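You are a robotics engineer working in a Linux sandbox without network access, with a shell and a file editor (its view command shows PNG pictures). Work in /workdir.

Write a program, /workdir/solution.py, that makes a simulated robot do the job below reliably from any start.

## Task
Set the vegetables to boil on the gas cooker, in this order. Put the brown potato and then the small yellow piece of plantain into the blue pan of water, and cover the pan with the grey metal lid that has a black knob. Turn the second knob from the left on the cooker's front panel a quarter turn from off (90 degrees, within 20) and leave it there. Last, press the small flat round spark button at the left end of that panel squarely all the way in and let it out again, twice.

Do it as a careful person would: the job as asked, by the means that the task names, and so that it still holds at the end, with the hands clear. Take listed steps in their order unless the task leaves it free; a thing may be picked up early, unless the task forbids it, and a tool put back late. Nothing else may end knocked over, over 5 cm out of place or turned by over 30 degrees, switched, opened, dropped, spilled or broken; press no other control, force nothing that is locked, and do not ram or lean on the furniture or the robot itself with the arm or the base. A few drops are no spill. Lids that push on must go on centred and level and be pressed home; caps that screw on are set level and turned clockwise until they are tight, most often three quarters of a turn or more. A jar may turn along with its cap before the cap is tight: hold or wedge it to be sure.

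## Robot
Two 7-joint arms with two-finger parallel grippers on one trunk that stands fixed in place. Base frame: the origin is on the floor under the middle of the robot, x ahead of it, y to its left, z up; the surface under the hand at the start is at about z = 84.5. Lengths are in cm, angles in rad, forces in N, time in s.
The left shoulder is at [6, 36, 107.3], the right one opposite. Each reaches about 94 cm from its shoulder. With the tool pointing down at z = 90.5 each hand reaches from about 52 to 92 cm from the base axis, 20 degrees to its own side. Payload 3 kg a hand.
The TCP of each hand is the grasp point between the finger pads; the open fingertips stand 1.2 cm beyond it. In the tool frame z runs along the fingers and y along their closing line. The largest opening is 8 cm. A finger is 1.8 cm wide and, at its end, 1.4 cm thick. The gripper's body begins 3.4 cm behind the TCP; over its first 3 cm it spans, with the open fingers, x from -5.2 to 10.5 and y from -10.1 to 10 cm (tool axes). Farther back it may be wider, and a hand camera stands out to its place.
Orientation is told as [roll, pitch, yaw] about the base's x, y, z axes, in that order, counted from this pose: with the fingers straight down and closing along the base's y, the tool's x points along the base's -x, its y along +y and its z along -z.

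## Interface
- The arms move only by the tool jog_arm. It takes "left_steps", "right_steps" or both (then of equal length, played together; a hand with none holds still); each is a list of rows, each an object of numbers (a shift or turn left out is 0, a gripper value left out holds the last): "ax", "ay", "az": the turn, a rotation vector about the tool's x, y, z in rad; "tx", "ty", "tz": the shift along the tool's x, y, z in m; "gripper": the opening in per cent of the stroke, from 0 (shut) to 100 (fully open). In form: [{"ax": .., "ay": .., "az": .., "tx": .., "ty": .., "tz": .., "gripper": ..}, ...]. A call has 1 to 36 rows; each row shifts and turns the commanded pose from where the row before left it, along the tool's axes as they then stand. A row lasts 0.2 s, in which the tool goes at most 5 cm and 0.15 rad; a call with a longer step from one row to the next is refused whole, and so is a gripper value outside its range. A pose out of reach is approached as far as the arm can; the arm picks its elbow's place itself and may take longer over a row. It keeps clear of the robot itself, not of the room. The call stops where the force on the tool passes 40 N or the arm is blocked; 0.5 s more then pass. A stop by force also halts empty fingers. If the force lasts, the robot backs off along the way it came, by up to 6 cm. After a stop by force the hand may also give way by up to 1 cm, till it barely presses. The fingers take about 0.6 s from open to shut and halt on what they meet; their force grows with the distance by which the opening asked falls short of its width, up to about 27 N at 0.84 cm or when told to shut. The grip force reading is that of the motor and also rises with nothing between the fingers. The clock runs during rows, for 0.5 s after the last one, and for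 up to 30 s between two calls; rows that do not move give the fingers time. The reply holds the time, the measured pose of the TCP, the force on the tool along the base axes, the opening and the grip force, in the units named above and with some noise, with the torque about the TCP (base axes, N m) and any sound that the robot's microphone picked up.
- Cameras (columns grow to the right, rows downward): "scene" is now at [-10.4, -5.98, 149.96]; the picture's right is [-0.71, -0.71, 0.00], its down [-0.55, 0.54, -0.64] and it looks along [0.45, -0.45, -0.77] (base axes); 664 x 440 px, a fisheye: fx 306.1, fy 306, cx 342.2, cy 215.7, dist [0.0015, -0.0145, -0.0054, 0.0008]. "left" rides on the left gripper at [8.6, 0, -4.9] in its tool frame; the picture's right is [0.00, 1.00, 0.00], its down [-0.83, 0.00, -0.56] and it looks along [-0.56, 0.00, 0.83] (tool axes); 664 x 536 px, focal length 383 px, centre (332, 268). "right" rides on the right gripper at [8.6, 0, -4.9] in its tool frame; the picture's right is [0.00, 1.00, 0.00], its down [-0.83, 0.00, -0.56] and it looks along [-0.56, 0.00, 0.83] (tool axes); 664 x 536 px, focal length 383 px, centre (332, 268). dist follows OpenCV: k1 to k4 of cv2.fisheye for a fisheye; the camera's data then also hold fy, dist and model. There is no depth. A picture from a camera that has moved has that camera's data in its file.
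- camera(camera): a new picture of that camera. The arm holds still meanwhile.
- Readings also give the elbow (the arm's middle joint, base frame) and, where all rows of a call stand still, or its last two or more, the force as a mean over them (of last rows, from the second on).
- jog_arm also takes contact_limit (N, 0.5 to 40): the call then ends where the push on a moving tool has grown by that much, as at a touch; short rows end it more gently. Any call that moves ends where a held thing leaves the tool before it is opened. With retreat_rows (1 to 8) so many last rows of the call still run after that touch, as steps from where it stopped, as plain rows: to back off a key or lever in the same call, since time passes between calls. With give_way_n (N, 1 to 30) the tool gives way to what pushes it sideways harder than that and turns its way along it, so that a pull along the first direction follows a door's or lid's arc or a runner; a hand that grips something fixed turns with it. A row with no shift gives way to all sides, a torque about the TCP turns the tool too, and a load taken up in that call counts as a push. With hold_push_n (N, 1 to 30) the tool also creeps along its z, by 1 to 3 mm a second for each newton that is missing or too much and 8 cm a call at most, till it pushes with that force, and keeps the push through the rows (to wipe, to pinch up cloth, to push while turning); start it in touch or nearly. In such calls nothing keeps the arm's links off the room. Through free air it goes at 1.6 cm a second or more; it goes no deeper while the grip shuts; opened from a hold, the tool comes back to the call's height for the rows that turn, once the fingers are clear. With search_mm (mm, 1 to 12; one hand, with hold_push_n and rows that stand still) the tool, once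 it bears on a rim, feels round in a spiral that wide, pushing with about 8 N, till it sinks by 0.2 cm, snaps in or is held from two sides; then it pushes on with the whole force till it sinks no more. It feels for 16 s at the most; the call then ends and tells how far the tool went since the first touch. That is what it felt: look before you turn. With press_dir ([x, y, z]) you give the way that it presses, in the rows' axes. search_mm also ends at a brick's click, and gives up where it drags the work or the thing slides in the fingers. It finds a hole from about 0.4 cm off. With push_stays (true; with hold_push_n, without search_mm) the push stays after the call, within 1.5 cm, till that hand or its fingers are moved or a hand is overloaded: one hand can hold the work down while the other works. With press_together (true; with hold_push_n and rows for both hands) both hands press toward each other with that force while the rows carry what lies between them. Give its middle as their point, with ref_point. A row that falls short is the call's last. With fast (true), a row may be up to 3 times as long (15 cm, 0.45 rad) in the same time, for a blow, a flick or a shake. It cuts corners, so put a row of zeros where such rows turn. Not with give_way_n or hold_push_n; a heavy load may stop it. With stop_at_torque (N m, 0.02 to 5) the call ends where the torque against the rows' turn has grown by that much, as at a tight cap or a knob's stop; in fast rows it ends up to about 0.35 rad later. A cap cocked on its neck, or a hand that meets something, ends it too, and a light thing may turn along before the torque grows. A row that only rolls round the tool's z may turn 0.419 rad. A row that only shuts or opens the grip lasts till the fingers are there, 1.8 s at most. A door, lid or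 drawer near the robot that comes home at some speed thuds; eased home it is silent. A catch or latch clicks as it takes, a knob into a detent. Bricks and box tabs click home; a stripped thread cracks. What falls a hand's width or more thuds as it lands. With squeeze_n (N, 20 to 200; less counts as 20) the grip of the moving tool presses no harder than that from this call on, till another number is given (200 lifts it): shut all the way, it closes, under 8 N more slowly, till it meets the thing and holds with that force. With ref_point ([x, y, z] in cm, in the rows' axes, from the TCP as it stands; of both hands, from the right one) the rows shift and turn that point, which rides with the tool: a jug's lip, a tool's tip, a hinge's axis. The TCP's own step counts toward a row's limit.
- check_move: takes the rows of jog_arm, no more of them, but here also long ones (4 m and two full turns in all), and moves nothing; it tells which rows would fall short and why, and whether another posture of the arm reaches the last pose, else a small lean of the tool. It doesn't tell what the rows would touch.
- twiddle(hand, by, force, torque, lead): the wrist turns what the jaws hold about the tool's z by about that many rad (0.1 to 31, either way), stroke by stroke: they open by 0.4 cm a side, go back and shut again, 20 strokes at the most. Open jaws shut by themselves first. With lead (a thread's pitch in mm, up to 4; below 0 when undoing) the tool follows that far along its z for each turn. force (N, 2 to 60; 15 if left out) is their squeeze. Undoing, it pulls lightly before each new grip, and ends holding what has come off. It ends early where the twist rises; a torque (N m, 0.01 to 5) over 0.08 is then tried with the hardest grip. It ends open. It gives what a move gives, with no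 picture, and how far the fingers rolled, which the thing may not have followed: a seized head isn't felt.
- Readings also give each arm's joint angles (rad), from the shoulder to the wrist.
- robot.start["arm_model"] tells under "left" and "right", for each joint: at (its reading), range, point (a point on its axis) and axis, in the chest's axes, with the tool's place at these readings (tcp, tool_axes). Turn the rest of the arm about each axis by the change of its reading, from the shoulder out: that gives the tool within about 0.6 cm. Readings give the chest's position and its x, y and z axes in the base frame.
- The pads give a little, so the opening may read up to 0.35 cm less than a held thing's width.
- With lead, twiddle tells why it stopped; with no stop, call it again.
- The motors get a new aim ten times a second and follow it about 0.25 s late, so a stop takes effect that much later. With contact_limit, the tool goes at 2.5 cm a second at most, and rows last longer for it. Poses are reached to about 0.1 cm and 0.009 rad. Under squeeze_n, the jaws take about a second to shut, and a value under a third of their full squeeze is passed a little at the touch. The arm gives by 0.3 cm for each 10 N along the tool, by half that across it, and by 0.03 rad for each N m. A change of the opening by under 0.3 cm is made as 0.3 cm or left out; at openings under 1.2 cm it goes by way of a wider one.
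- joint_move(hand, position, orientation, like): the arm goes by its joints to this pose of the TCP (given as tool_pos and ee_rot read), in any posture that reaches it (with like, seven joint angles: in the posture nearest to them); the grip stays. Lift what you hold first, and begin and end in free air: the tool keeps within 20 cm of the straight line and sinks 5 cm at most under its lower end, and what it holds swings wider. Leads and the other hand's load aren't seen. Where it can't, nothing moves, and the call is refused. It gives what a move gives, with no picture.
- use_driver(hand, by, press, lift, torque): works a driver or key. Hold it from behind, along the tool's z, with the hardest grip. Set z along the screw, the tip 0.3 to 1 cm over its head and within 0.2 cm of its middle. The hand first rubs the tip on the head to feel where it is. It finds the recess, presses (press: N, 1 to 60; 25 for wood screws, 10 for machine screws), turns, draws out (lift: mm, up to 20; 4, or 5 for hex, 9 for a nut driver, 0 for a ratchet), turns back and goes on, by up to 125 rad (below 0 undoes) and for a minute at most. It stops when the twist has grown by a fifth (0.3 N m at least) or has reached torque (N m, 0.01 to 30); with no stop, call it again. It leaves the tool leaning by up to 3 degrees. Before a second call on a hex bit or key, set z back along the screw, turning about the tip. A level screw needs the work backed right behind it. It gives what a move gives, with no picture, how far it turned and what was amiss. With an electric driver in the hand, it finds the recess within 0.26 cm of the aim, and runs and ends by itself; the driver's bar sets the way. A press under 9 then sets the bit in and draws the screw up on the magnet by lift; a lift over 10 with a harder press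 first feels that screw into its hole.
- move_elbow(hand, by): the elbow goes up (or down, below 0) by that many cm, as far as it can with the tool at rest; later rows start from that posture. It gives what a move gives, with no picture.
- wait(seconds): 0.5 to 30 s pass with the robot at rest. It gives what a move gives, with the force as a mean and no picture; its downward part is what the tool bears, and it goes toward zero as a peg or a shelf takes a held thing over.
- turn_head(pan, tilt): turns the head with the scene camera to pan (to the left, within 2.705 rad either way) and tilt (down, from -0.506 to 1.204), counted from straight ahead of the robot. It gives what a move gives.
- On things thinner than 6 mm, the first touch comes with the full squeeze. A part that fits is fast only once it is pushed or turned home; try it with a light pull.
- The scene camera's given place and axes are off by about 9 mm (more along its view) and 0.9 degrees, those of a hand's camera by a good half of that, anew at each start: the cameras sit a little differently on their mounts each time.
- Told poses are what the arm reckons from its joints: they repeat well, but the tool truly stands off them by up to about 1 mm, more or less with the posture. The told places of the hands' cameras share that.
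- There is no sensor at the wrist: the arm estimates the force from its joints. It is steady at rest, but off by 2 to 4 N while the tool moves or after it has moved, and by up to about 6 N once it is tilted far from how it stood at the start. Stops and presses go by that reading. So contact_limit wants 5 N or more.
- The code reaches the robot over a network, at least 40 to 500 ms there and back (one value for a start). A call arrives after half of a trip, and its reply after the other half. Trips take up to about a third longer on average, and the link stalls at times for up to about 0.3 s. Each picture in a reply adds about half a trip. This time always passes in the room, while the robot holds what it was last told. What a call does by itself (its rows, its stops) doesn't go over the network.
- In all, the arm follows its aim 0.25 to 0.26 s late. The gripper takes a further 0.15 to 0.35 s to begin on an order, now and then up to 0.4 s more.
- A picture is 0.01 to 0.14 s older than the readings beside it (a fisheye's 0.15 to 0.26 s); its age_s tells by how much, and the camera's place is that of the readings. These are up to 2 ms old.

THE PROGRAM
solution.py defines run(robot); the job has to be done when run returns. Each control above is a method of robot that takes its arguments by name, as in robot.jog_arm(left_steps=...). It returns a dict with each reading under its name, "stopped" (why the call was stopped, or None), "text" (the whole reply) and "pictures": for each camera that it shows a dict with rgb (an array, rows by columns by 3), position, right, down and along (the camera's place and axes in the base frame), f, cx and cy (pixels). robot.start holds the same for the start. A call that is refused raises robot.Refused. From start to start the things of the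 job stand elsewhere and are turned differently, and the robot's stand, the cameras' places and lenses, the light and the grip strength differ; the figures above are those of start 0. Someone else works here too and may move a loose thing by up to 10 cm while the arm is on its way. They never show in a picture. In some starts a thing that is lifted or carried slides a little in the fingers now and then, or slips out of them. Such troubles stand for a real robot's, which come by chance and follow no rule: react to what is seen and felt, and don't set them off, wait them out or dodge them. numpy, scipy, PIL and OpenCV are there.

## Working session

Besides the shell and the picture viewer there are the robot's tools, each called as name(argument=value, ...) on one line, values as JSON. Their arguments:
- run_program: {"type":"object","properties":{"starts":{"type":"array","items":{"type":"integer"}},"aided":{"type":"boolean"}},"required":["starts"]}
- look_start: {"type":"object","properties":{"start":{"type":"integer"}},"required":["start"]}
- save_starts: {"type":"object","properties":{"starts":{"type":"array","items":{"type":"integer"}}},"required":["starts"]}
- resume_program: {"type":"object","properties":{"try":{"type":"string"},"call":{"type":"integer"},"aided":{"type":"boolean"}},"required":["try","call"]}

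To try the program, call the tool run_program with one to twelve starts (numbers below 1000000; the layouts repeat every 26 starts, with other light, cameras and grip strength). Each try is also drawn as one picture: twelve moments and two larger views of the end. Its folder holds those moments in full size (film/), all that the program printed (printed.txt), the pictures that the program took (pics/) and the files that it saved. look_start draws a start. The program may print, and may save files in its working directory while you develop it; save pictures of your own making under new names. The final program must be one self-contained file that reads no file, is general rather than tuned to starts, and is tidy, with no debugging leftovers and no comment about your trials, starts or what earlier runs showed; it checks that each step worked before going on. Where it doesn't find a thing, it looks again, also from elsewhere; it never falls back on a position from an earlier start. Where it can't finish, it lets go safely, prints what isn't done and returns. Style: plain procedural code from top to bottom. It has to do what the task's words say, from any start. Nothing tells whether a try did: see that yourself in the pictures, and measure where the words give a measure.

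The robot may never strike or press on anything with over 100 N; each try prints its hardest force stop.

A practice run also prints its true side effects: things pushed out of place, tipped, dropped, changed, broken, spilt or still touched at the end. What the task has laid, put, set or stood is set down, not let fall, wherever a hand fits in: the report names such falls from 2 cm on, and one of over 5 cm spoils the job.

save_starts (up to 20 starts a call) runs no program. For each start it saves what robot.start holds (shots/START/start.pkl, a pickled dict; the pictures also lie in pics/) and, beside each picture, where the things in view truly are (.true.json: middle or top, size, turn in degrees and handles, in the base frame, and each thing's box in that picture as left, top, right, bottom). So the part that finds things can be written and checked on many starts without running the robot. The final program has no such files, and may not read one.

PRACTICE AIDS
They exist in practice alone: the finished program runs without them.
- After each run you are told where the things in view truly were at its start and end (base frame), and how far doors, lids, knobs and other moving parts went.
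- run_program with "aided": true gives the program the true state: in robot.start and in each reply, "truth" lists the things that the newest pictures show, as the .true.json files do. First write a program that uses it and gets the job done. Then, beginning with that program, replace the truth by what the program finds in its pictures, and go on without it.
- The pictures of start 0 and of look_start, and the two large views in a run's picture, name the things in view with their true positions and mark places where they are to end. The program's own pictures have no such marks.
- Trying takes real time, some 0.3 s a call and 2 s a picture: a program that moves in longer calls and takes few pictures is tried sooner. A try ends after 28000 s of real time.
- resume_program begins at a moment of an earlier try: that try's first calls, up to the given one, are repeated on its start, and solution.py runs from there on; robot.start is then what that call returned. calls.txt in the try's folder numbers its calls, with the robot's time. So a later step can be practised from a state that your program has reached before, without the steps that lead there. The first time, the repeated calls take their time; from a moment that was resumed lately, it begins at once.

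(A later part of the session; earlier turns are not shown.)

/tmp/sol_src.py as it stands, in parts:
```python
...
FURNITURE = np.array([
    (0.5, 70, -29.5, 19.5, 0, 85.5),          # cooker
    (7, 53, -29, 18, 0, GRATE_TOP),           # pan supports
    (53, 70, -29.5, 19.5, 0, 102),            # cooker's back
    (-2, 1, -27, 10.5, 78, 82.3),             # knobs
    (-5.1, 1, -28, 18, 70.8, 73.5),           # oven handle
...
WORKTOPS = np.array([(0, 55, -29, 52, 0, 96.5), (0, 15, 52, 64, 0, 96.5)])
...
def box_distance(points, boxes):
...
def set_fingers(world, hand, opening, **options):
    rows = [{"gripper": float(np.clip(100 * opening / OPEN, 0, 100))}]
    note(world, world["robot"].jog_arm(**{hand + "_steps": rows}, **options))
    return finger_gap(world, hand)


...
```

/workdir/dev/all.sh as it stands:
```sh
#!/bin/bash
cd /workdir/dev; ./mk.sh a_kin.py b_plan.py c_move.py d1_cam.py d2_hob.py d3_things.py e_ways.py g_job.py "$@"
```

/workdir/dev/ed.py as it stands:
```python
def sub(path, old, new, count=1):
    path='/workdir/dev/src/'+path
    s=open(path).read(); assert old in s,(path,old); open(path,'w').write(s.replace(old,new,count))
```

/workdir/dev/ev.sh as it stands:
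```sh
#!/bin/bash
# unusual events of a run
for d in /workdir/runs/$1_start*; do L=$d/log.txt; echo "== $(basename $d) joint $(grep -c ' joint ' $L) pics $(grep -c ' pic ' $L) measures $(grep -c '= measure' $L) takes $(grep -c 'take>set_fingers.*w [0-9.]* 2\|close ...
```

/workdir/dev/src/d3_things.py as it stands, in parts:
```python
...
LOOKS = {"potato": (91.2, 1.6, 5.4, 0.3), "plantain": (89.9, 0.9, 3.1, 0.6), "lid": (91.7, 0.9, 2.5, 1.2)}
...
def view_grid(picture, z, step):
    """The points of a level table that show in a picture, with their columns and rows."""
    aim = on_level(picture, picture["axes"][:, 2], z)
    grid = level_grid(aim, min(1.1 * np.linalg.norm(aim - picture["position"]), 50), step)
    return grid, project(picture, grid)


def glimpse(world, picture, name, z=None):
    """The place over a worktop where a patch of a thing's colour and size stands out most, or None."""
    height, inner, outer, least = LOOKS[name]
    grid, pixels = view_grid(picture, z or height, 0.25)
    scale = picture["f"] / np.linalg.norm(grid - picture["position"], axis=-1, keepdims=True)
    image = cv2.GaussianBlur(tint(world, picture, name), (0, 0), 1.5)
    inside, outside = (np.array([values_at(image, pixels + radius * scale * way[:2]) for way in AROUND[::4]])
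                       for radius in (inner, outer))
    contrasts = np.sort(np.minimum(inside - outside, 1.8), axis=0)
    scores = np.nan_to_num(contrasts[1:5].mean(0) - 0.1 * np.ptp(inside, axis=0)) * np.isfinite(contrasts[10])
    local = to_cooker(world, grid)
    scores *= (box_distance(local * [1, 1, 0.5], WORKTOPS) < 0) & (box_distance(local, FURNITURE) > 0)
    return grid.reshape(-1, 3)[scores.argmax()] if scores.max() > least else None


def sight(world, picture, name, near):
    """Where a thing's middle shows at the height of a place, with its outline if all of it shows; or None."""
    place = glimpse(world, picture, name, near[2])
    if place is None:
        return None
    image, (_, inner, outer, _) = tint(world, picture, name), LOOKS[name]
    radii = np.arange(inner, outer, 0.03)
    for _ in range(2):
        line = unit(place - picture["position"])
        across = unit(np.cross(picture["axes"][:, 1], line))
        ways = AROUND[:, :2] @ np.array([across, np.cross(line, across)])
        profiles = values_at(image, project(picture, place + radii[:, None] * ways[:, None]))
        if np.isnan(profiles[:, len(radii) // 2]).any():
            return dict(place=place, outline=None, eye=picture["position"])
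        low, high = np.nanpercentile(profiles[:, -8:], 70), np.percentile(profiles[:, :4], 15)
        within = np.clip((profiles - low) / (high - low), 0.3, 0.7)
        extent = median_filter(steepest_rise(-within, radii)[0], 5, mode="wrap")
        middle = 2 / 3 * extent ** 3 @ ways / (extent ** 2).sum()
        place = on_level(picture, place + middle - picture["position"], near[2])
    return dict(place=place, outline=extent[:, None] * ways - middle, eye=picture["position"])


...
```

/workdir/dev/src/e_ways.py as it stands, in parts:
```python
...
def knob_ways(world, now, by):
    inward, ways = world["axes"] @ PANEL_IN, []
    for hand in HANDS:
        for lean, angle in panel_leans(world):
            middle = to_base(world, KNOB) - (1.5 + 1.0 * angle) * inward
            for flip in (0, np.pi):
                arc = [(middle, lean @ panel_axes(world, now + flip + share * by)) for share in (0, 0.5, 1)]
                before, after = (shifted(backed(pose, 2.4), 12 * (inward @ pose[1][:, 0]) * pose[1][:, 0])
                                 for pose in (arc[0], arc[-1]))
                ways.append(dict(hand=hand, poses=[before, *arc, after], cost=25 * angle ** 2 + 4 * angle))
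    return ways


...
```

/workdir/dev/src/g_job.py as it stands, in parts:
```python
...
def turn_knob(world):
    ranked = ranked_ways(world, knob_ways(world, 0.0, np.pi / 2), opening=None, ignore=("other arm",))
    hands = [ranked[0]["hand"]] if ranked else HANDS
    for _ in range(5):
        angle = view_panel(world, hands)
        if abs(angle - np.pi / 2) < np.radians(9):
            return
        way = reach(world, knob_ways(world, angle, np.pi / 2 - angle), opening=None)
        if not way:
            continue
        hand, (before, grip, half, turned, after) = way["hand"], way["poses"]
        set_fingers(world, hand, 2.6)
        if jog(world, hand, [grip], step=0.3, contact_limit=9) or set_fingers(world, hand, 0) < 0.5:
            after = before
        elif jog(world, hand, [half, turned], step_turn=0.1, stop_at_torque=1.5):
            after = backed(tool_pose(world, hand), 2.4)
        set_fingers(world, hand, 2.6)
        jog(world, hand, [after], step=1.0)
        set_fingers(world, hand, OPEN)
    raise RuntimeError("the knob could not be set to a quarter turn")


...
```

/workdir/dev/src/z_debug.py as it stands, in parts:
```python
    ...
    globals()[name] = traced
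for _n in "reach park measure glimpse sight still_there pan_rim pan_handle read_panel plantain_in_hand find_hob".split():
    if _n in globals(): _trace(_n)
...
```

View /workdir/view/a.png

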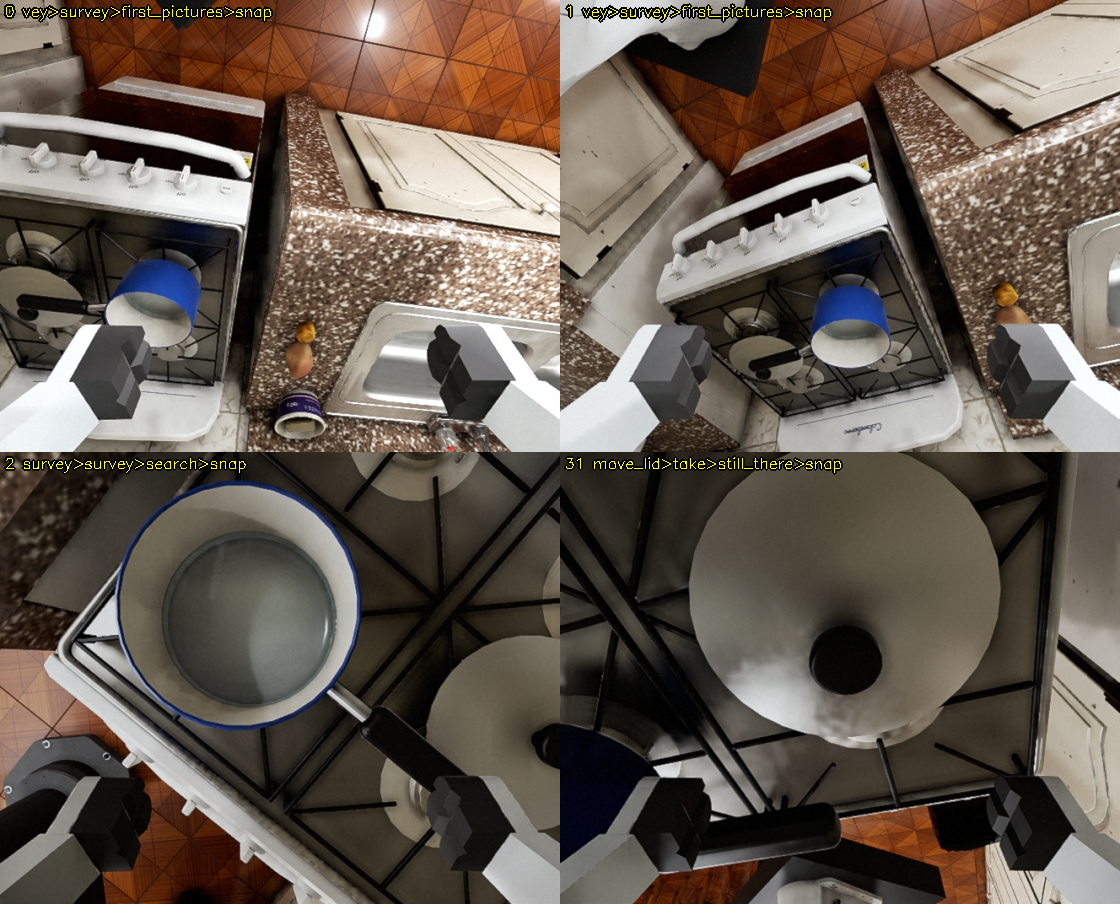

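View /workdir/view/b.png

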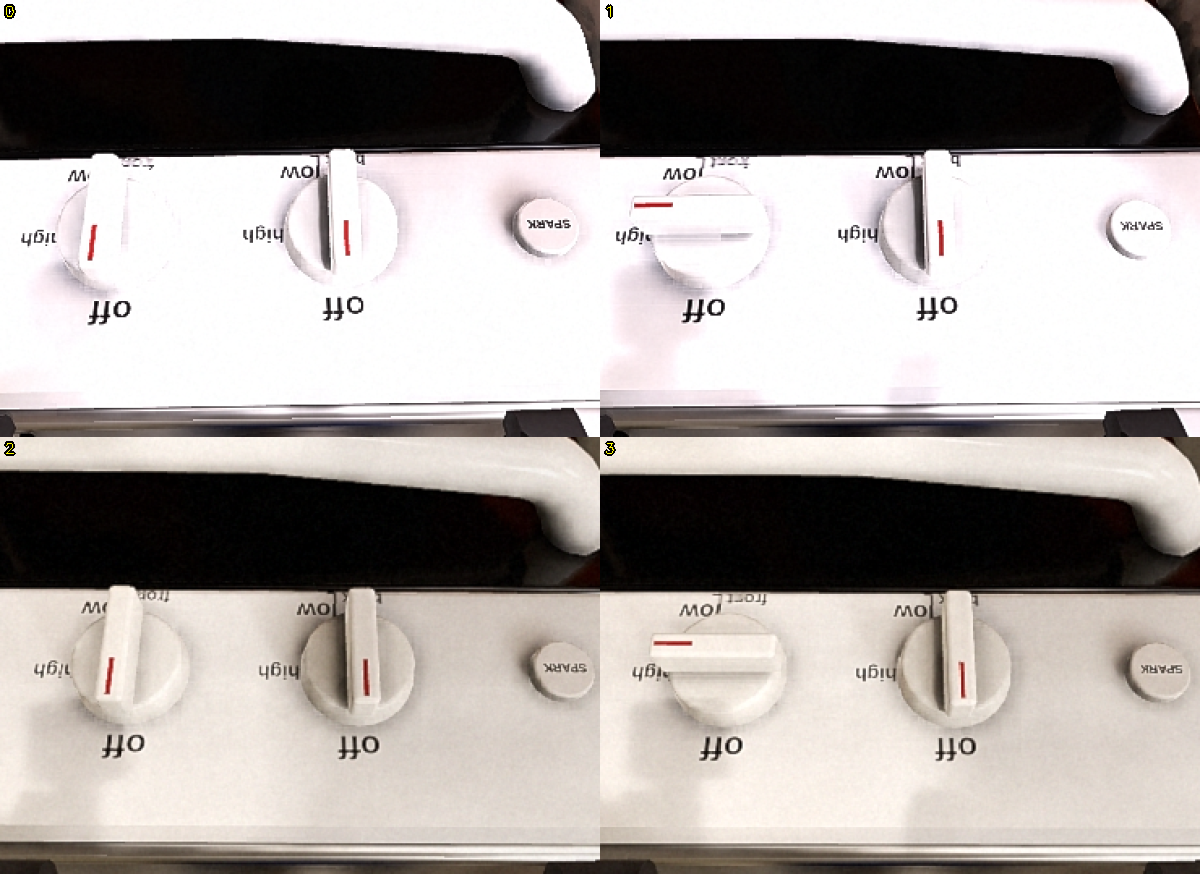

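```bash
cd /workdir/dev; cat > e3.py <<'E'
from ed import sub
sub('d3_things.py','''def glimpse(world, picture, name, z=None):
    """The place over a worktop where a patch of a thing's colour and size stands out most, or None."""
    height, inner, outer, least = LOOKS[name]
    grid, pixels = view_grid(picture, z or height, 0.25)''','''def glimpse(world, picture, name, near=None):
    """The place over a worktop where a patch of a thing's colour and size stands out most, or None.

    If a place is given, patches count the more the nearer they are to it.
    """
    height, inner, outer, least = LOOKS[name]
    grid, pixels = view_grid(picture, height if near is None else near[2], 0.25)''')
sub('d3_things.py','''    scores *= (box_distance(local * [1, 1, 0.5], WORKTOPS) < 0) & (box_distance(local, FURNITURE) > 0)
    return grid.reshape(-1, 3)[scores.argmax()] if scores.max() > least else None''','''    scores *= (scores > least) & (box_distance(local * [1, 1, 0.5], WORKTOPS) < 0) & (box_distance(local, FURNITURE) > 0)
    if near is not None:
        scores /= 10 + np.linalg.norm(grid - near, axis=-1)
    return grid.reshape(-1, 3)[scores.argmax()] if scores.any() else None''')
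sub('d3_things.py','glimpse(world, picture, name, near[2])','glimpse(world, picture, name, near)')
sub('e_ways.py','(1.5 + 1.0 * angle)','(1.6 + 1.6 * angle)')
sub('g_job.py','set_fingers(world, hand, 0) < 0.5','set_fingers(world, hand, 0, squeeze_n=20) < 0.5')
sub('z_debug.py','"reach park measure','"reach measure')
E
python e3.py; ./all.sh z_debug.py
```

```text
(no output)
```

run_program(starts=[26,4,36,13,16,11,12,9], aided=true)

```text
start 26: the program ran to its end; ended at 265 s after 184 calls; force stops 0; side effects: none; picture: runs/029_start26/film.png
truly, at the start (base frame, cm): potato middle [84.1, -40.8, 91.2], turned 142.0 degrees; milk pan middle [44.3, -57.6, 91.9], turned -135.0 degrees; fried plantain piece middle [63.0, -17.7, 89.9], turned -49.0 degrees; pot lid middle [37.8, -74.6, 89.9], turned -135.0 degrees; front left ring knob middle [31.7, -44.0, 79.8], turned to 0.0 degrees (shut 0.0, open 150.0); spark button middle [43.1, -33.7, 79.6], slid to -0.0 (shut 0.0, open 0.3); burner cap middle [32.5, -69.3, 86.3], turned -135.0 degrees; pan support middle [57.4, -60.7, 86.1], turned -135.0 degrees; pan support middle [40.7, -77.4, 86.1], turned -135.0 degrees; back left ring knob middle [37.3, -38.3, 79.8], turned to 0.0 degrees (shut 0.0, open 150.0)
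truly, at the end (base frame, cm): milk pan middle [44.3, -57.5, 91.9], turned -135.0 degrees; pot lid middle [49.2, -52.5, 98.4], turned -135.0 degrees; front left ring knob middle [31.7, -44.0, 79.8], turned to 87.6 degrees (shut 0.0, open 150.0); spark button middle [43.1, -33.7, 79.6], slid to -0.0 (shut 0.0, open 0.3); oven knob middle [14.3, -61.3, 79.8], turned to 0.0 degrees (shut 0.0, open 190.0); back right ring knob middle [20.4, -55.3, 79.8], turned to 0.0 degrees (shut 0.0, open 150.0); burner cap middle [32.5, -69.3, 86.3], turned -135.0 degrees; front right ring knob middle [26.0, -49.6, 79.8], turned to 0.0 degrees (shut 0.0, open 150.0)
truly, parts that move: front left ring knob turns from 0 (shut) to 150 (open) degrees: 0 at the start, 0 to 87.6 on the way, 87.6 at the end; spark button slides from 0 (shut) to 3 (open) mm: -0 at the start, -0 to 3 on the way, -0 at the end; back left ring knob turns from 0 (shut) to 150 (open) degrees: 0 at the start, 0 to 0 on the way, 0 at the end; front right ring knob turns from 0 (shut) to 150 (open) degrees: 0 at the start, 0 to 0 on the way, 0 at the end; back right ring knob turns from 0 (shut) to 150 (open) degrees: 0 at the start, 0 to 0 on the way, 0 at the end; oven knob turns from 0 (shut) to 190 (open) degrees: 0 at the start, 0 to 0 on the way, 0 at the end; hot tap turns from 0 (shut) to 120 (open) degrees: 0 at the start, 0 to 0 on the way, 0 at the end; oven door turns from 0 (shut) to 88 (open) degrees: -0 at the start, -0 to -0 on the way, -0 at the end
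All steps are done.

start 4: the program ran to its end; ended at 267 s after 173 calls; force stops 0; side effects: none; picture: runs/029_start4/film.png
truly, at the start (base frame, cm): potato middle [88.2, 18.0, 91.0], turned 127.0 degrees; milk pan middle [72.0, -24.4, 91.9], turned -90.0 degrees; fried plantain piece middle [67.0, 14.1, 89.9], turned -70.0 degrees; pot lid middle [79.5, -41.0, 89.9], turned -90.0 degrees; front left ring knob middle [53.5, -23.7, 79.8], turned to 0.0 degrees (shut 0.0, open 150.0); spark button middle [54.3, -8.4, 79.6], slid to -0.0 (shut 0.0, open 0.3); burner cap middle [72.0, -41.0, 86.3], turned -90.0 degrees; back right ring knob middle [53.5, -39.7, 79.8], turned to 0.0 degrees (shut 0.0, open 150.0); oven knob middle [53.5, -48.2, 79.8], turned to 0.0 degrees (shut 0.0, open 190.0); front right ring knob middle [53.5, -31.7, 79.8], turned to 0.0 degrees (shut 0.0, open 150.0); pan support middle [83.5, -41.0, 86.1], turned -90.0 degrees
truly, at the end (base frame, cm): milk pan middle [71.6, -23.9, 91.9], turned -91.0 degrees; pot lid middle [71.7, -17.0, 98.4], turned -90.0 degrees; front left ring knob middle [53.5, -23.7, 79.8], turned to 90.2 degrees (shut 0.0, open 150.0); spark button middle [54.3, -8.4, 79.6], slid to -0.0 (shut 0.0, open 0.3)
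truly, parts that move: front left ring knob turns from 0 (shut) to 150 (open) degrees: 0 at the start, 0 to 90.2 on the way, 90.2 at the end; spark button slides from 0 (shut) to 3 (open) mm: -0 at the start, -0 to 3 on the way, -0 at the end; back right ring knob turns from 0 (shut) to 150 (open) degrees: 0 at the start, 0 to 0 on the way, 0 at the end; oven knob turns from 0 (shut) to 190 (open) degrees: 0 at the start, 0 to 0 on the way, 0 at the end; front right ring knob turns from 0 (shut) to 150 (open) degrees: 0 at the start, 0 to 0 on the way, 0 at the end; back left ring knob turns from 0 (shut) to 150 (open) degrees: 0 at the start, 0 to 0 on the way, 0 at the end; hot tap turns from 0 (shut) to 120 (open) degrees: 0 at the start, 0 to 0 on the way, 0 at the end; oven door turns from 0 (shut) to 88 (open) degrees: -0 at the start, -0 to -0 on the way, -0 at the end
All steps are done.

start 36: the program ran to its end; ended at 298 s after 161 calls; force stops 0; side effects: none; picture: runs/029_start36/film.png
truly, at the start (base frame, cm): potato middle [61.5, -20.0, 91.2], turned 50.0 degrees; milk pan middle [47.8, -54.0, 91.9], turned -135.0 degrees; fried plantain piece middle [82.7, -39.9, 89.9], turned -54.0 degrees; pot lid middle [41.4, -71.1, 89.9], turned -135.0 degrees; front left ring knob middle [35.2, -40.4, 79.8], turned to 0.0 degrees (shut 0.0, open 150.0); spark button middle [46.6, -30.2, 79.6], slid to -0.0 (shut 0.0, open 0.3); burner cap middle [36.1, -65.8, 86.3], turned -135.0 degrees; pan support middle [60.9, -57.2, 86.1], turned -135.0 degrees; pan support middle [44.2, -73.9, 86.1], turned -135.0 degrees; front right ring knob middle [29.5, -46.1, 79.8], turned to 0.0 degrees (shut 0.0, open 150.0); back left ring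 knob middle [40.9, -34.8, 79.8], turned to 0.0 degrees (shut 0.0, open 150.0)
truly, at the end (base frame, cm): milk pan middle [47.7, -54.1, 91.9], turned -135.0 degrees; pot lid middle [52.8, -49.3, 98.4], turned -135.0 degrees; front left ring knob middle [35.2, -40.4, 79.8], turned to 90.1 degrees (shut 0.0, open 150.0); spark button middle [46.6, -30.2, 79.6], slid to -0.0 (shut 0.0, open 0.3); oven knob middle [17.9, -57.7, 79.8], turned to 0.0 degrees (shut 0.0, open 190.0); back right ring knob middle [23.9, -51.7, 79.8], turned to 0.0 degrees (shut 0.0, open 150.0); burner cap middle [36.1, -65.8, 86.3], turned -135.0 degrees; front right ring knob middle [29.5, -46.1, 79.8], turned to 0.0 degrees (shut 0.0, open 150.0); pan support middle [44.2, -73.9, 86.1], turned -135.0 degrees
truly, parts that move: front left ring knob turns from 0 (shut) to 150 (open) degrees: 0 at the start, 0 to 90.1 on the way, 90.1 at the end; spark button slides from 0 (shut) to 3 (open) mm: -0 at the start, -0 to 3 on the way, -0 at the end; front right ring knob turns from 0 (shut) to 150 (open) degrees: 0 at the start, 0 to 0 on the way, 0 at the end; back left ring knob turns from 0 (shut) to 150 (open) degrees: 0 at the start, 0 to 0 on the way, 0 at the end; back right ring knob turns from 0 (shut) to 150 (open) degrees: 0 at the start, 0 to 0 on the way, 0 at the end; oven knob turns from 0 (shut) to 190 (open) degrees: 0 at the start, 0 to 0 on the way, 0 at the end; oven door turns from 0 (shut) to 88 (open) degrees: -0 at the start, -0 to -0 on the way, -0 at the end; hot tap turns from 0 (shut) to 120 (open) degrees: 0 at the start, 0 to 0 on the way, 0 at the end
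All steps are done.

start 13: the program ran to its end; ended at 192 s after 142 calls; force stops 0; side effects: none; picture: runs/029_start13/film.png
truly, at the start (base frame, cm): potato middle [96.0, -11.4, 91.2], turned 5.0 degrees; milk pan middle [77.0, -49.4, 91.9], turned -90.0 degrees; fried plantain piece middle [71.1, -18.8, 89.9], turned -82.0 degrees; pot lid middle [84.5, -66.0, 89.9], turned -90.0 degrees; front left ring knob middle [58.5, -48.7, 79.8], turned to 0.0 degrees (shut 0.0, open 150.0); spark button middle [59.3, -33.4, 79.6], slid to -0.0 (shut 0.0, open 0.3); front right ring knob middle [58.5, -56.7, 79.8], turned to 0.0 degrees (shut 0.0, open 150.0); back right ring knob middle [58.5, -64.7, 79.8], turned to 0.0 degrees (shut 0.0, open 150.0); back left ring knob middle [58.5, -40.7, 79.8], turned to 0.0 degrees (shut 0.0, open 150.0)
truly, at the end (base frame, cm): potato middle [77.5, -39.6, 90.5], turned -102.0 degrees; milk pan middle [77.0, -49.3, 91.9], turned -90.0 degrees; fried plantain piece middle [78.3, -45.8, 89.4], turned -108.0 degrees; pot lid middle [84.5, -66.0, 89.9], turned -90.0 degrees; front left ring knob middle [58.5, -48.7, 79.8], turned to 0.0 degrees (shut 0.0, open 150.0); spark button middle [59.3, -33.4, 79.6], slid to -0.0 (shut 0.0, open 0.3)
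truly, parts that move: front left ring knob turns from 0 (shut) to 150 (open) degrees: 0 at the start, 0 to 0 on the way, 0 at the end; spark button slides from 0 (shut) to 3 (open) mm: -0 at the start, -0 to -0 on the way, -0 at the end; front right ring knob turns from 0 (shut) to 150 (open) degrees: 0 at the start, 0 to 0 on the way, 0 at the end; back right ring knob turns from 0 (shut) to 150 (open) degrees: 0 at the start, 0 to 0 on the way, 0 at the end; back left ring knob turns from 0 (shut) to 150 (open) degrees: 0 at the start, 0 to 0 on the way, 0 at the end; oven knob turns from 0 (shut) to 190 (open) degrees: 0 at the start, 0 to 0 on the way, 0 at the end; hot tap turns from 0 (shut) to 120 (open) degrees: 0 at the start, 0 to 0 on the way, 0 at the end; oven door turns from 0 (shut) to 88 (open) degrees: -0 at the start, -0 to -0 on the way, -0 at the end
Stopped: the lid could not be set on the pan. Not done: lid on the pan, knob a quarter turn, spark button twice.

start 16: the program ran to its end; ended at 263 s after 183 calls; force stops 0; side effects: plantain piece broken; picture: runs/029_start16/film.png
truly, at the start (base frame, cm): potato middle [95.9, 27.9, 91.2], turned -65.0 degrees; milk pan middle [82.0, -14.4, 91.9], turned -90.0 degrees; fried plantain piece middle [74.7, 24.4, 89.9], turned 6.0 degrees; pot lid middle [89.5, -31.0, 89.9], turned -90.0 degrees; front left ring knob middle [63.5, -13.7, 79.8], turned to 0.0 degrees (shut 0.0, open 150.0); spark button middle [64.3, 1.6, 79.6], slid to -0.0 (shut 0.0, open 0.3); back right ring knob middle [63.5, -29.7, 79.8], turned to 0.0 degrees (shut 0.0, open 150.0); front right ring knob middle [63.5, -21.7, 79.8], turned to 0.0 degrees (shut 0.0, open 150.0); oven knob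 middle [63.5, -38.2, 79.8], turned to 0.0 degrees (shut 0.0, open 190.0)
truly, at the end (base frame, cm): potato middle [78.5, -5.7, 90.4], turned -93.0 degrees; milk pan middle [81.6, -14.1, 91.9], turned -91.0 degrees; pot lid middle [81.8, -7.0, 98.4], turned -90.0 degrees
truly, parts that move: front left ring knob turns from 0 (shut) to 150 (open) degrees: 0 at the start, 0 to 89.7 on the way, 89.7 at the end; spark button slides from 0 (shut) to 3 (open) mm: -0 at the start, -0 to 3 on the way, -0 at the end; back right ring knob turns from 0 (shut) to 150 (open) degrees: 0 at the start, 0 to 0 on the way, 0 at the end; front right ring knob turns from 0 (shut) to 150 (open) degrees: 0 at the start, 0 to 0 on the way, 0 at the end; oven knob turns from 0 (shut) to 190 (open) degrees: 0 at the start, 0 to 0 on the way, 0 at the end; back left ring knob turns from 0 (shut) to 150 (open) degrees: 0 at the start, 0 to 0 on the way, 0 at the end; hot tap turns from 0 (shut) to 120 (open) degrees: 0 at the start, 0 to 0 on the way, 0 at the end; tap spout turns from -50 (shut) to 50 (open) degrees: -42 at the start, -42 to -42 on the way, -42 at the end
All steps are done.

start 11: the program ran to its end; ended at 281 s after 162 calls; force stops 0; side effects: none; picture: runs/029_start11/film.png
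truly, at the start (base frame, cm): potato middle [82.3, 35.3, 91.2], turned -49.0 degrees; milk pan middle [77.0, -4.4, 91.9], turned -90.0 degrees; fried plantain piece middle [63.8, 33.6, 89.9], turned 154.0 degrees; pot lid middle [84.5, -21.0, 89.9], turned -90.0 degrees; front left ring knob middle [58.5, -3.7, 79.8], turned to 0.0 degrees (shut 0.0, open 150.0); spark button middle [59.3, 11.6, 79.6], slid to -0.0 (shut 0.0, open 0.3)
truly, at the end (base frame, cm): potato middle [78.8, 3.6, 90.5], turned -99.0 degrees; milk pan middle [77.0, -4.4, 91.9], turned -90.0 degrees; fried plantain piece middle [73.6, 2.9, 89.4], turned -153.0 degrees; pot lid middle [77.0, 2.6, 98.4], turned -90.0 degrees; front left ring knob middle [58.5, -3.7, 79.8], turned to 89.7 degrees (shut 0.0, open 150.0); spark button middle [59.3, 11.6, 79.6], slid to -0.0 (shut 0.0, open 0.3); oven knob middle [58.5, -28.2, 79.8], turned to 0.0 degrees (shut 0.0, open 190.0); back right ring knob middle [58.5, -19.7, 79.8], turned to 0.0 degrees (shut 0.0, open 150.0)
truly, parts that move: front left ring knob turns from 0 (shut) to 150 (open) degrees: 0 at the start, 0 to 89.7 on the way, 89.7 at the end; spark button slides from 0 (shut) to 3 (open) mm: -0 at the start, -0 to 3 on the way, -0 at the end; oven knob turns from 0 (shut) to 190 (open) degrees: 0 at the start, 0 to 0 on the way, 0 at the end; back right ring knob turns from 0 (shut) to 150 (open) degrees: 0 at the start, 0 to 0 on the way, 0 at the end; front right ring knob turns from 0 (shut) to 150 (open) degrees: 0 at the start, 0 to 0 on the way, 0 at the end; back left ring knob turns from 0 (shut) to 150 (open) degrees: 0 at the start, 0 to 0 on the way, 0 at the end; oven door turns from 0 (shut) to 88 (open) degrees: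 -0 at the start, -0 to -0 on the way, -0 at the end
All steps are done.

start 12: the program ran to its end; ended at 267 s after 178 calls; force stops 0; side effects: none; picture: runs/029_start12/film.png
truly, at the start (base frame, cm): potato middle [56.8, 17.8, 91.2], turned 0.0 degrees; milk pan middle [72.0, -24.4, 91.9], turned -90.0 degrees; fried plantain piece middle [90.3, 17.0, 89.9], turned 174.0 degrees; pot lid middle [79.5, -41.0, 89.9], turned -90.0 degrees; front left ring knob middle [53.5, -23.7, 79.8], turned to 0.0 degrees (shut 0.0, open 150.0); spark button middle [54.3, -8.4, 79.6], slid to -0.0 (shut 0.0, open 0.3); burner cap middle [72.0, -41.0, 86.3], turned -90.0 degrees; front right ring knob middle [53.5, -31.7, 79.8], turned to 0.0 degrees (shut 0.0, open 150.0); back right ring knob middle [53.5, -39.7, 79.8], turned to 0.0 degrees (shut 0.0, open 150.0); back left ring knob middle [53.5, -15.7, 79.8], turned to 0.0 degrees (shut 0.0, open 150.0); pan support middle [83.5, -17.4, 86.1], turned -90.0 degrees; pan support middle [83.5, -41.0, 86.1], turned -90.0 degrees
truly, at the end (base frame, cm): milk pan middle [72.0, -24.4, 91.9], turned -90.0 degrees; pot lid middle [72.1, -17.4, 98.4], turned -89.0 degrees; front left ring knob middle [53.5, -23.7, 79.8], turned to 90.2 degrees (shut 0.0, open 150.0); spark button middle [54.3, -8.4, 79.6], slid to -0.0 (shut 0.0, open 0.3)
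truly, parts that move: front left ring knob turns from 0 (shut) to 150 (open) degrees: 0 at the start, 0 to 90.2 on the way, 90.2 at the end; spark button slides from 0 (shut) to 3 (open) mm: -0 at the start, -0 to 3 on the way, -0 at the end; front right ring knob turns from 0 (shut) to 150 (open) degrees: 0 at the start, 0 to 0 on the way, 0 at the end; back right ring knob turns from 0 (shut) to 150 (open) degrees: 0 at the start, 0 to 0 on the way, 0 at the end; back left ring knob turns from 0 (shut) to 150 (open) degrees: 0 at the start, 0 to 0 on the way, 0 at the end; oven knob turns from 0 (shut) to 190 (open) degrees: 0 at the start, 0 to 0 on the way, 0 at the end; oven door turns from 0 (shut) to 88 (open) degrees: -0 at the start, -0 to -0 on the way, -0 at the end; hot tap turns from 0 (shut) to 120 (open) degrees: 0 at the start, 0 to 0 on the way, 0 at the end
All steps are done.

start 9: the program ran to its end; ended at 384 s after 205 calls; force stops 0; side effects: none; picture: runs/029_start9/film.png
truly, at the start (base frame, cm): potato middle [89.4, 19.6, 91.2], turned 153.0 degrees; milk pan middle [77.0, -19.4, 91.9], turned -90.0 degrees; fried plantain piece middle [72.3, 20.5, 89.9], turned -72.0 degrees; pot lid middle [84.5, -36.0, 89.9], turned -90.0 degrees; front left ring knob middle [58.5, -18.7, 79.8], turned to 0.0 degrees (shut 0.0, open 150.0); spark button middle [59.3, -3.4, 79.6], slid to -0.0 (shut 0.0, open 0.3)
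truly, at the end (base frame, cm): milk pan middle [76.7, -18.8, 91.9], turned -91.0 degrees; pot lid middle [76.9, -11.6, 98.4], turned -90.0 degrees; front left ring knob middle [58.5, -18.7, 79.8], turned to 89.4 degrees (shut 0.0, open 150.0); spark button middle [59.3, -3.4, 79.6], slid to -0.0 (shut 0.0, open 0.3)
truly, parts that move: front left ring knob turns from 0 (shut) to 150 (open) degrees: 0 at the start, 0 to 89.4 on the way, 89.4 at the end; spark button slides from 0 (shut) to 3 (open) mm: -0 at the start, -0 to 3 on the way, -0 at the end; oven knob turns from 0 (shut) to 190 (open) degrees: 0 at the start, 0 to 0 on the way, 0 at the end; back right ring knob turns from 0 (shut) to 150 (open) degrees: 0 at the start, 0 to 0 on the way, 0 at the end; front right ring knob turns from 0 (shut) to 150 (open) degrees: 0 at the start, 0 to 0 on the way, 0 at the end; back left ring knob turns from 0 (shut) to 150 (open) degrees: 0 at the start, 0 to 0 on the way, 0 at the end; hot tap turns from 0 (shut) to 120 (open) degrees: 0 at the start, 0 to 0 on the way, 0 at the end; oven door turns from 0 (shut) to 88 (open) degrees: -0 at the start, -0 to -0 on the way, -0 at the end
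All steps are done.
```

```bash
cd /workdir/dev; ./ev.sh 029
```

```text
== 029_start11 joint 33 pics 36 measures 4 takes 1 All steps are done.
   = sight potato -> None cpu 0.0
16 t33 jog_a l locate>search>reach>jog [8.4, 32.8, 107.4] w 7.99 0.0 F [1.7, -0.4, -2.1] 
17 pic 4 left put_in_pan>locate>search>snap
== 029_start12 joint 51 pics 36 measures 4 takes 1 All steps are done.
   = sight potato -> None cpu 0.0
20 t35 jog_a r locate>search>reach>jog [8.4, 33.0, 107.3] w 8.0 0.1 F [-0.4, 0.5, -0.4] 
21 pic 4 right put_in_pan>locate>search>snap
== 029_start13 joint 21 pics 47 measures 9 takes 2 Stopped: the lid could not be set on the pan. Not done: lid on the pan, knob a q
4 t14 jog_a r survey>search>reach>jog [17.3, -2.7, 107.4] w 8.02 0.0 F [-1.1, 0.6, -0.8] 
5 pic 0 right survey>survey>search>snap
6 t17 jog_a r survey>search>reach>jog [11.5, -17.8, 107.3] w 8.02 0.1 F [-0.7, 3.0, 0.8] 
7 pic 1 right survey>survey>search>snap
41 t64 jog_a r lower_into_pan>jog [18.8, 8.4, 93.7] w 5.43 24.5 F [-0.8, 0.0, -0.6] STOP row 17 (right hand): the force on the tool changed by as much as was asked; the commanded pose now 
   = reach -> None cpu 2.0
   = reach -> None cpu 1.9
   = reach -> None cpu 1.8
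   = reach -> None cpu 1.7
   = reach -> None cpu 1.8
   = reach -> None cpu 1.8
   = reach -> None cpu 1.8
== 029_start16 joint 33 pics 42 measures 5 takes 4 All steps are done.
6 pic 0 left survey>survey>search>snap
7 t16 jog_a l survey>search>reach>jog [27.2, 37.7, 107.4] w 7.99 0.0 F [-1.1, -0.2, 1.0] 
8 pic 1 left survey>survey>search>snap
11 pic 2 left survey>survey>search>snap
89 t132 jog_a r take>close_gently>set_fingers [11.8, 38.5, 90.7] w 3.14 0.6 F [-2.3, -0.5, 0.5] STOP row 1 (right hand): the held thing left the tool; 
== 029_start26 joint 50 pics 37 measures 4 takes 3 All steps are done.
8 pic 0 right survey>survey>search>snap
9 t18 jog_a r survey>search>reach>jog [12.3, -19.1, 107.3] w 7.99 0.1 F [0.3, 0.1, -0.9] 
10 pic 1 right survey>survey>search>snap
== 029_start36 joint 38 pics 35 measures 4 takes 1 All steps are done.
== 029_start4 joint 51 pics 35 measures 4 takes 1 All steps are done.
8 pic 0 right survey>survey>search>snap
== 029_start9 joint 70 pics 41 measures 4 takes 3 All steps are done.
12 pic 0 left survey>survey>search>snap
   = sight potato -> None cpu 0.0
41 t90 jog_a l locate>search>reach>jog [7.8, 33.7, 107.4] w 8.0 0.0 F [0.1, 0.8, -1.3] 
42 pic 6 left put_in_pan>locate>search>snap
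   = sight potato -> None cpu 0.0
49 t104 jog_a l locate>search>reach>jog [27.4, 38.0, 107.2] w 8.0 0.2 F [-0.8, -0.5, -0.4] 
50 pic 9 left put_in_pan>locate>search>snap
```

```bash
cd /workdir/runs; grep -v " joint \|glimpse\|pan_rim -> None" 029_start16/log.txt | sed 's/put_in_pan>//' | awk '/sight plantain/{c++} c>=1' | head -62 | cut -c1-170
```

```text
   = sight plantain -> {'place': [11.81, 38.45, 89.9]} cpu 0.1
79 t120 jog_a r locate>inspect>look_round>jog [10.8, 32.3, 99.7] w 7.99 0.0 F [-1.5, -0.8, 0.7] 
80 pic 21 right locate>inspect>look_round>snap
   = sight plantain -> {'place': [11.77, 38.56, 89.9]} cpu 0.1
81 t122 jog_a r locate>inspect>look_round>jog [2.8, 30.6, 99.2] w 7.99 0.1 F [-1.7, -1.0, 0.5] 
82 pic 22 right locate>inspect>look_round>snap
   = sight plantain -> {'place': [11.79, 38.52, 89.9]} cpu 0.1
   = measure plantain -> {'place': [11.77, 38.49, 89.81], 'closing': None} cpu 0.0
83 t124 jog_a r take>reach>jog [6.9, 34.3, 97.1] w 7.99 0.1 F [-0.3, 0.2, 0.9] 
   = reach -> {'hand': 'right', 'firm': True, 'cost': 8.58, 'total': 9.81} cpu 0.2
84 pic 23 right take>still_there>snap
   = sight plantain -> {'place': [11.87, 38.55, 89.81]} cpu 0.1
   = still_there right plantain -> True cpu 0.1
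85 t125 jog_a r take>set_fingers [6.9, 34.3, 97.0] w 6.01 0.1 F [-0.1, 0.1, 1.2] 
86 t126 jog_a r take>jog [9.1, 36.1, 94.4] w 6.01 0.0 F [-0.5, 0.1, 0.2] 
87 pic 24 right take>still_there>snap
   = sight plantain -> {'place': [11.83, 38.56, 89.81]} cpu 0.1
   = still_there right plantain -> True cpu 0.1
88 t130 jog_a r take>jog [11.8, 38.5, 90.7] w 6.01 0.1 F [-1.5, -0.3, 0.9] 
89 t132 jog_a r take>close_gently>set_fingers [11.8, 38.5, 90.7] w 3.14 0.6 F [-2.3, -0.5, 0.5] STOP stopped in row 1 (right hand): the held thing left the tool; the comm
90 t133 wait r take>close_gently [11.8, 38.5, 90.7] w 3.18 2.3 F [-2.5, -0.1, 0.4] 
91 t134 jog_a r take>jog [11.8, 38.5, 91.6] w 3.18 2.6 F [-1.2, 0.2, -0.3] 
92 pic 25 right take>holds>plantain_in_hand>snap
   = plantain_in_hand right -> True cpu 0.0
93 t136 jog_a r carry>jog [9.6, 36.6, 96.8] w 3.18 2.2 F [-1.3, -0.9, 1.0] 
94 pic 26 right carry>holds>plantain_in_hand>snap
   = plantain_in_hand right -> True cpu 0.0
95 t140 jog_a r lower_into_pan>reach>jog [21.9, 6.6, 102.6] w 3.18 2.7 F [-1.3, 0.5, -1.2] 
   = reach -> {'hand': 'right', 'cost': 4.4, 'total': 4.98} cpu 0.1
96 pic 27 right lower_into_pan>carry>holds>plantain_in_hand>snap
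   = plantain_in_hand right -> True cpu 0.0
97 pic 28 right lower_into_pan>snap
   = pan_rim -> [18.94, 6.86, 96.1] cpu 0.0
98 t141 jog_a r lower_into_pan>jog [22.0, 6.4, 99.6] w 3.18 1.9 F [-0.8, -1.9, -0.3] 
99 t145 jog_a r lower_into_pan>jog [22.0, 6.4, 93.9] w 3.18 2.6 F [-0.9, -0.5, -1.0] 
100 t146 jog_a r lower_into_pan>release>set_fingers [21.9, 6.4, 93.9] w 4.68 0.1 F [-1.2, -0.3, -1.6] 
101 t148 jog_a r lower_into_pan>release>jog [21.9, 6.4, 102.6] w 4.68 0.0 F [-1.2, -0.8, -1.8] 
102 t149 jog_a r lower_into_pan>release>set_fingers [21.9, 6.4, 102.6] w 7.98 0.1 F [-1.4, -0.7, -1.6] 
   = reach -> {'hand': 'right', 'cost': 0.0, 'total': 0.43} cpu 0.1
105 t152 jog_a r view_pan>look_round>jog [15.3, 10.0, 106.7] w 7.98 0.0 F [-1.1, -0.4, -1.1] 
106 pic 29 right view_pan>look_round>snap
107 t154 jog_a r view_pan>look_round>jog [18.4, 2.2, 106.8] w 7.98 0.1 F [0.1, -0.7, -0.1] 
108 pic 30 right view_pan>look_round>snap
109 t156 jog_a r view_pan>look_round>jog [9.8, 3.5, 105.9] w 7.98 0.1 F [0.0, -0.9, -0.7] 
110 pic 31 right view_pan>look_round>snap
   = pan_rim -> [18.96, 6.98, 96.1] cpu 0.0
   = pan_rim -> [18.99, 6.99, 96.1] cpu 0.0
   = pan_rim -> [18.96, 6.97, 96.1] cpu 0.0
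   = pan_handle -> [-0.03, -1.0, 0.0] cpu 0.1
111 t159 jog_a r locate>inspect>look_round>reach_view>reach>jog [22.3, -13.0, 102.5] w 7.98 0.1 F [-2.0, -1.1, -0.9] 
   = reach -> {'hand': 'right', 'cost': 0.0, 'total': 0.31} cpu 0.1
112 t160 jog_a r locate>inspect>look_round>jog [22.4, -13.0, 102.5] w 7.98 0.1 F [-1.1, -0.6, -0.3] 
113 pic 32 right cover_pan>locate>inspect>look_round>snap
   = sight lid -> {'place': [26.71, -16.98, 91.7]} cpu 0.0
114 t162 jog_a r locate>inspect>look_round>jog [22.8, -21.4, 102.4] w 7.98 0.0 F [-0.4, 0.3, -1.3] 
115 pic 33 right cover_pan>locate>inspect>look_round>snap
   = sight lid -> {'place': [26.78, -17.16, 91.7]} cpu 0.0
116 t163 jog_a r locate>inspect>look_round>jog [15.2, -17.7, 101.5] w 7.98 0.0 F [-2.0, 0.6, -1.2] 
117 pic 34 right cover_pan>locate>inspect>look_round>snap
   = sight lid -> {'place': [26.62, -17.05, 91.7]} cpu 0.0
   = measure lid -> {'place': [26.74, -17.07, 91.51], 'closing': None} cpu 0.0
118 t165 jog_a r move_lid>take>reach>jog [24.6, -17.2, 99.4] w 7.98 0.0 F [-0.3, -0.5, -1.4] 
```

```bash
cd /workdir/runs; grep "origin\|measure\|pan_handle\|= reach\|pan_rim -> \[" 029_start13/log.txt | cut -c1-150 | head -50
```

```text
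   = pan_rim -> [18.54, 5.97, 96.1] cpu 0.0
   = reach -> {'hand': 'right', 'cost': 0.0, 'total': 1.0} cpu 0.1
   = reach -> {'hand': 'right', 'cost': 0.0, 'total': 0.52} cpu 0.0
   = origin [ 58.30923735 -48.77216764   0.        ] 0.0
   = reach -> {'hand': 'right', 'cost': 1.5, 'total': 2.28} cpu 0.2
   = pan_rim -> [18.79, 6.51, 96.1] cpu 0.0
   = pan_rim -> [18.78, 6.45, 96.1] cpu 0.0
   = pan_rim -> [18.77, 6.54, 96.1] cpu 0.0
   = pan_handle -> [-0.03, -1.0, 0.0] cpu 0.1
   = reach -> {'hand': 'right', 'cost': 2.0, 'total': 3.92} cpu 0.2
   = measure potato -> {'place': [37.97, 37.53, 91.07], 'closing': 4.89} cpu 0.0
   = reach -> {'hand': 'right', 'firm': False, 'cost': 13.24, 'total': 17.26} cpu 0.4
   = reach -> {'hand': 'right', 'cost': 0.0, 'total': 1.0} cpu 0.3
   = pan_rim -> [18.71, 6.37, 96.1] cpu 0.0
   = reach -> {'hand': 'right', 'cost': 0.0, 'total': 1.92} cpu 0.1
   = pan_rim -> [18.83, 6.46, 96.1] cpu 0.0
   = pan_rim -> [18.8, 6.44, 96.1] cpu 0.0
   = pan_rim -> [18.8, 6.48, 96.1] cpu 0.0
   = pan_handle -> [-0.0, -1.0, 0.0] cpu 0.1
   = reach -> {'hand': 'right', 'cost': 0.0, 'total': 0.88} cpu 0.2
   = measure plantain -> {'place': [12.88, 30.09, 89.83], 'closing': None} cpu 0.0
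   = reach -> {'hand': 'right', 'firm': True, 'cost': 0.0, 'total': 1.54} cpu 0.4
   = reach -> {'hand': 'right', 'cost': 0.0, 'total': 0.57} cpu 0.1
   = pan_rim -> [18.76, 6.34, 96.1] cpu 0.0
   = reach -> {'hand': 'right', 'cost': 1.5, 'total': 2.65} cpu 0.2
   = pan_rim -> [18.82, 6.42, 96.1] cpu 0.0
   = pan_rim -> [18.82, 6.45, 96.1] cpu 0.0
   = pan_rim -> [18.85, 6.56, 96.1] cpu 0.0
   = pan_handle -> [0.03, -1.0, 0.0] cpu 0.1
   = reach -> {'hand': 'right', 'cost': 0.0, 'total': 1.01} cpu 0.1
   = measure lid -> {'place': [26.28, -17.2, 91.64], 'closing': None} cpu 0.0
   = reach -> None cpu 2.0
   = reach -> {'hand': 'right', 'cost': 0.0, 'total': 0.63} cpu 0.1
   = measure lid -> {'place': [26.27, -17.24, 91.52], 'closing': None} cpu 0.0
   = reach -> None cpu 1.9
   = reach -> {'hand': 'right', 'cost': 0.0, 'total': 0.69} cpu 0.1
   = measure lid -> {'place': [26.3, -17.19, 91.6], 'closing': None} cpu 0.0
   = reach -> None cpu 1.8
   = reach -> {'hand': 'right', 'cost': 0.0, 'total': 0.62} cpu 0.1
   = measure lid -> {'place': [26.29, -17.25, 91.55], 'closing': None} cpu 0.0
   = reach -> None cpu 1.7
   = reach -> {'hand': 'right', 'cost': 0.0, 'total': 0.63} cpu 0.1
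   = measure lid -> {'place': [26.3, -17.19, 91.65], 'closing': None} cpu 0.0
   = reach -> None cpu 1.8
   = reach -> {'hand': 'right', 'cost': 0.0, 'total': 0.59} cpu 0.1
   = measure lid -> {'place': [26.31, -17.21, 91.77], 'closing': None} cpu 0.0
   = reach -> None cpu 1.8
   = reach -> {'hand': 'right', 'cost': 0.0, 'total': 0.49} cpu 0.1
   = measure lid -> {'place': [26.28, -17.22, 91.61], 'closing': None} cpu 0.0
   = reach -> None cpu 1.8
```

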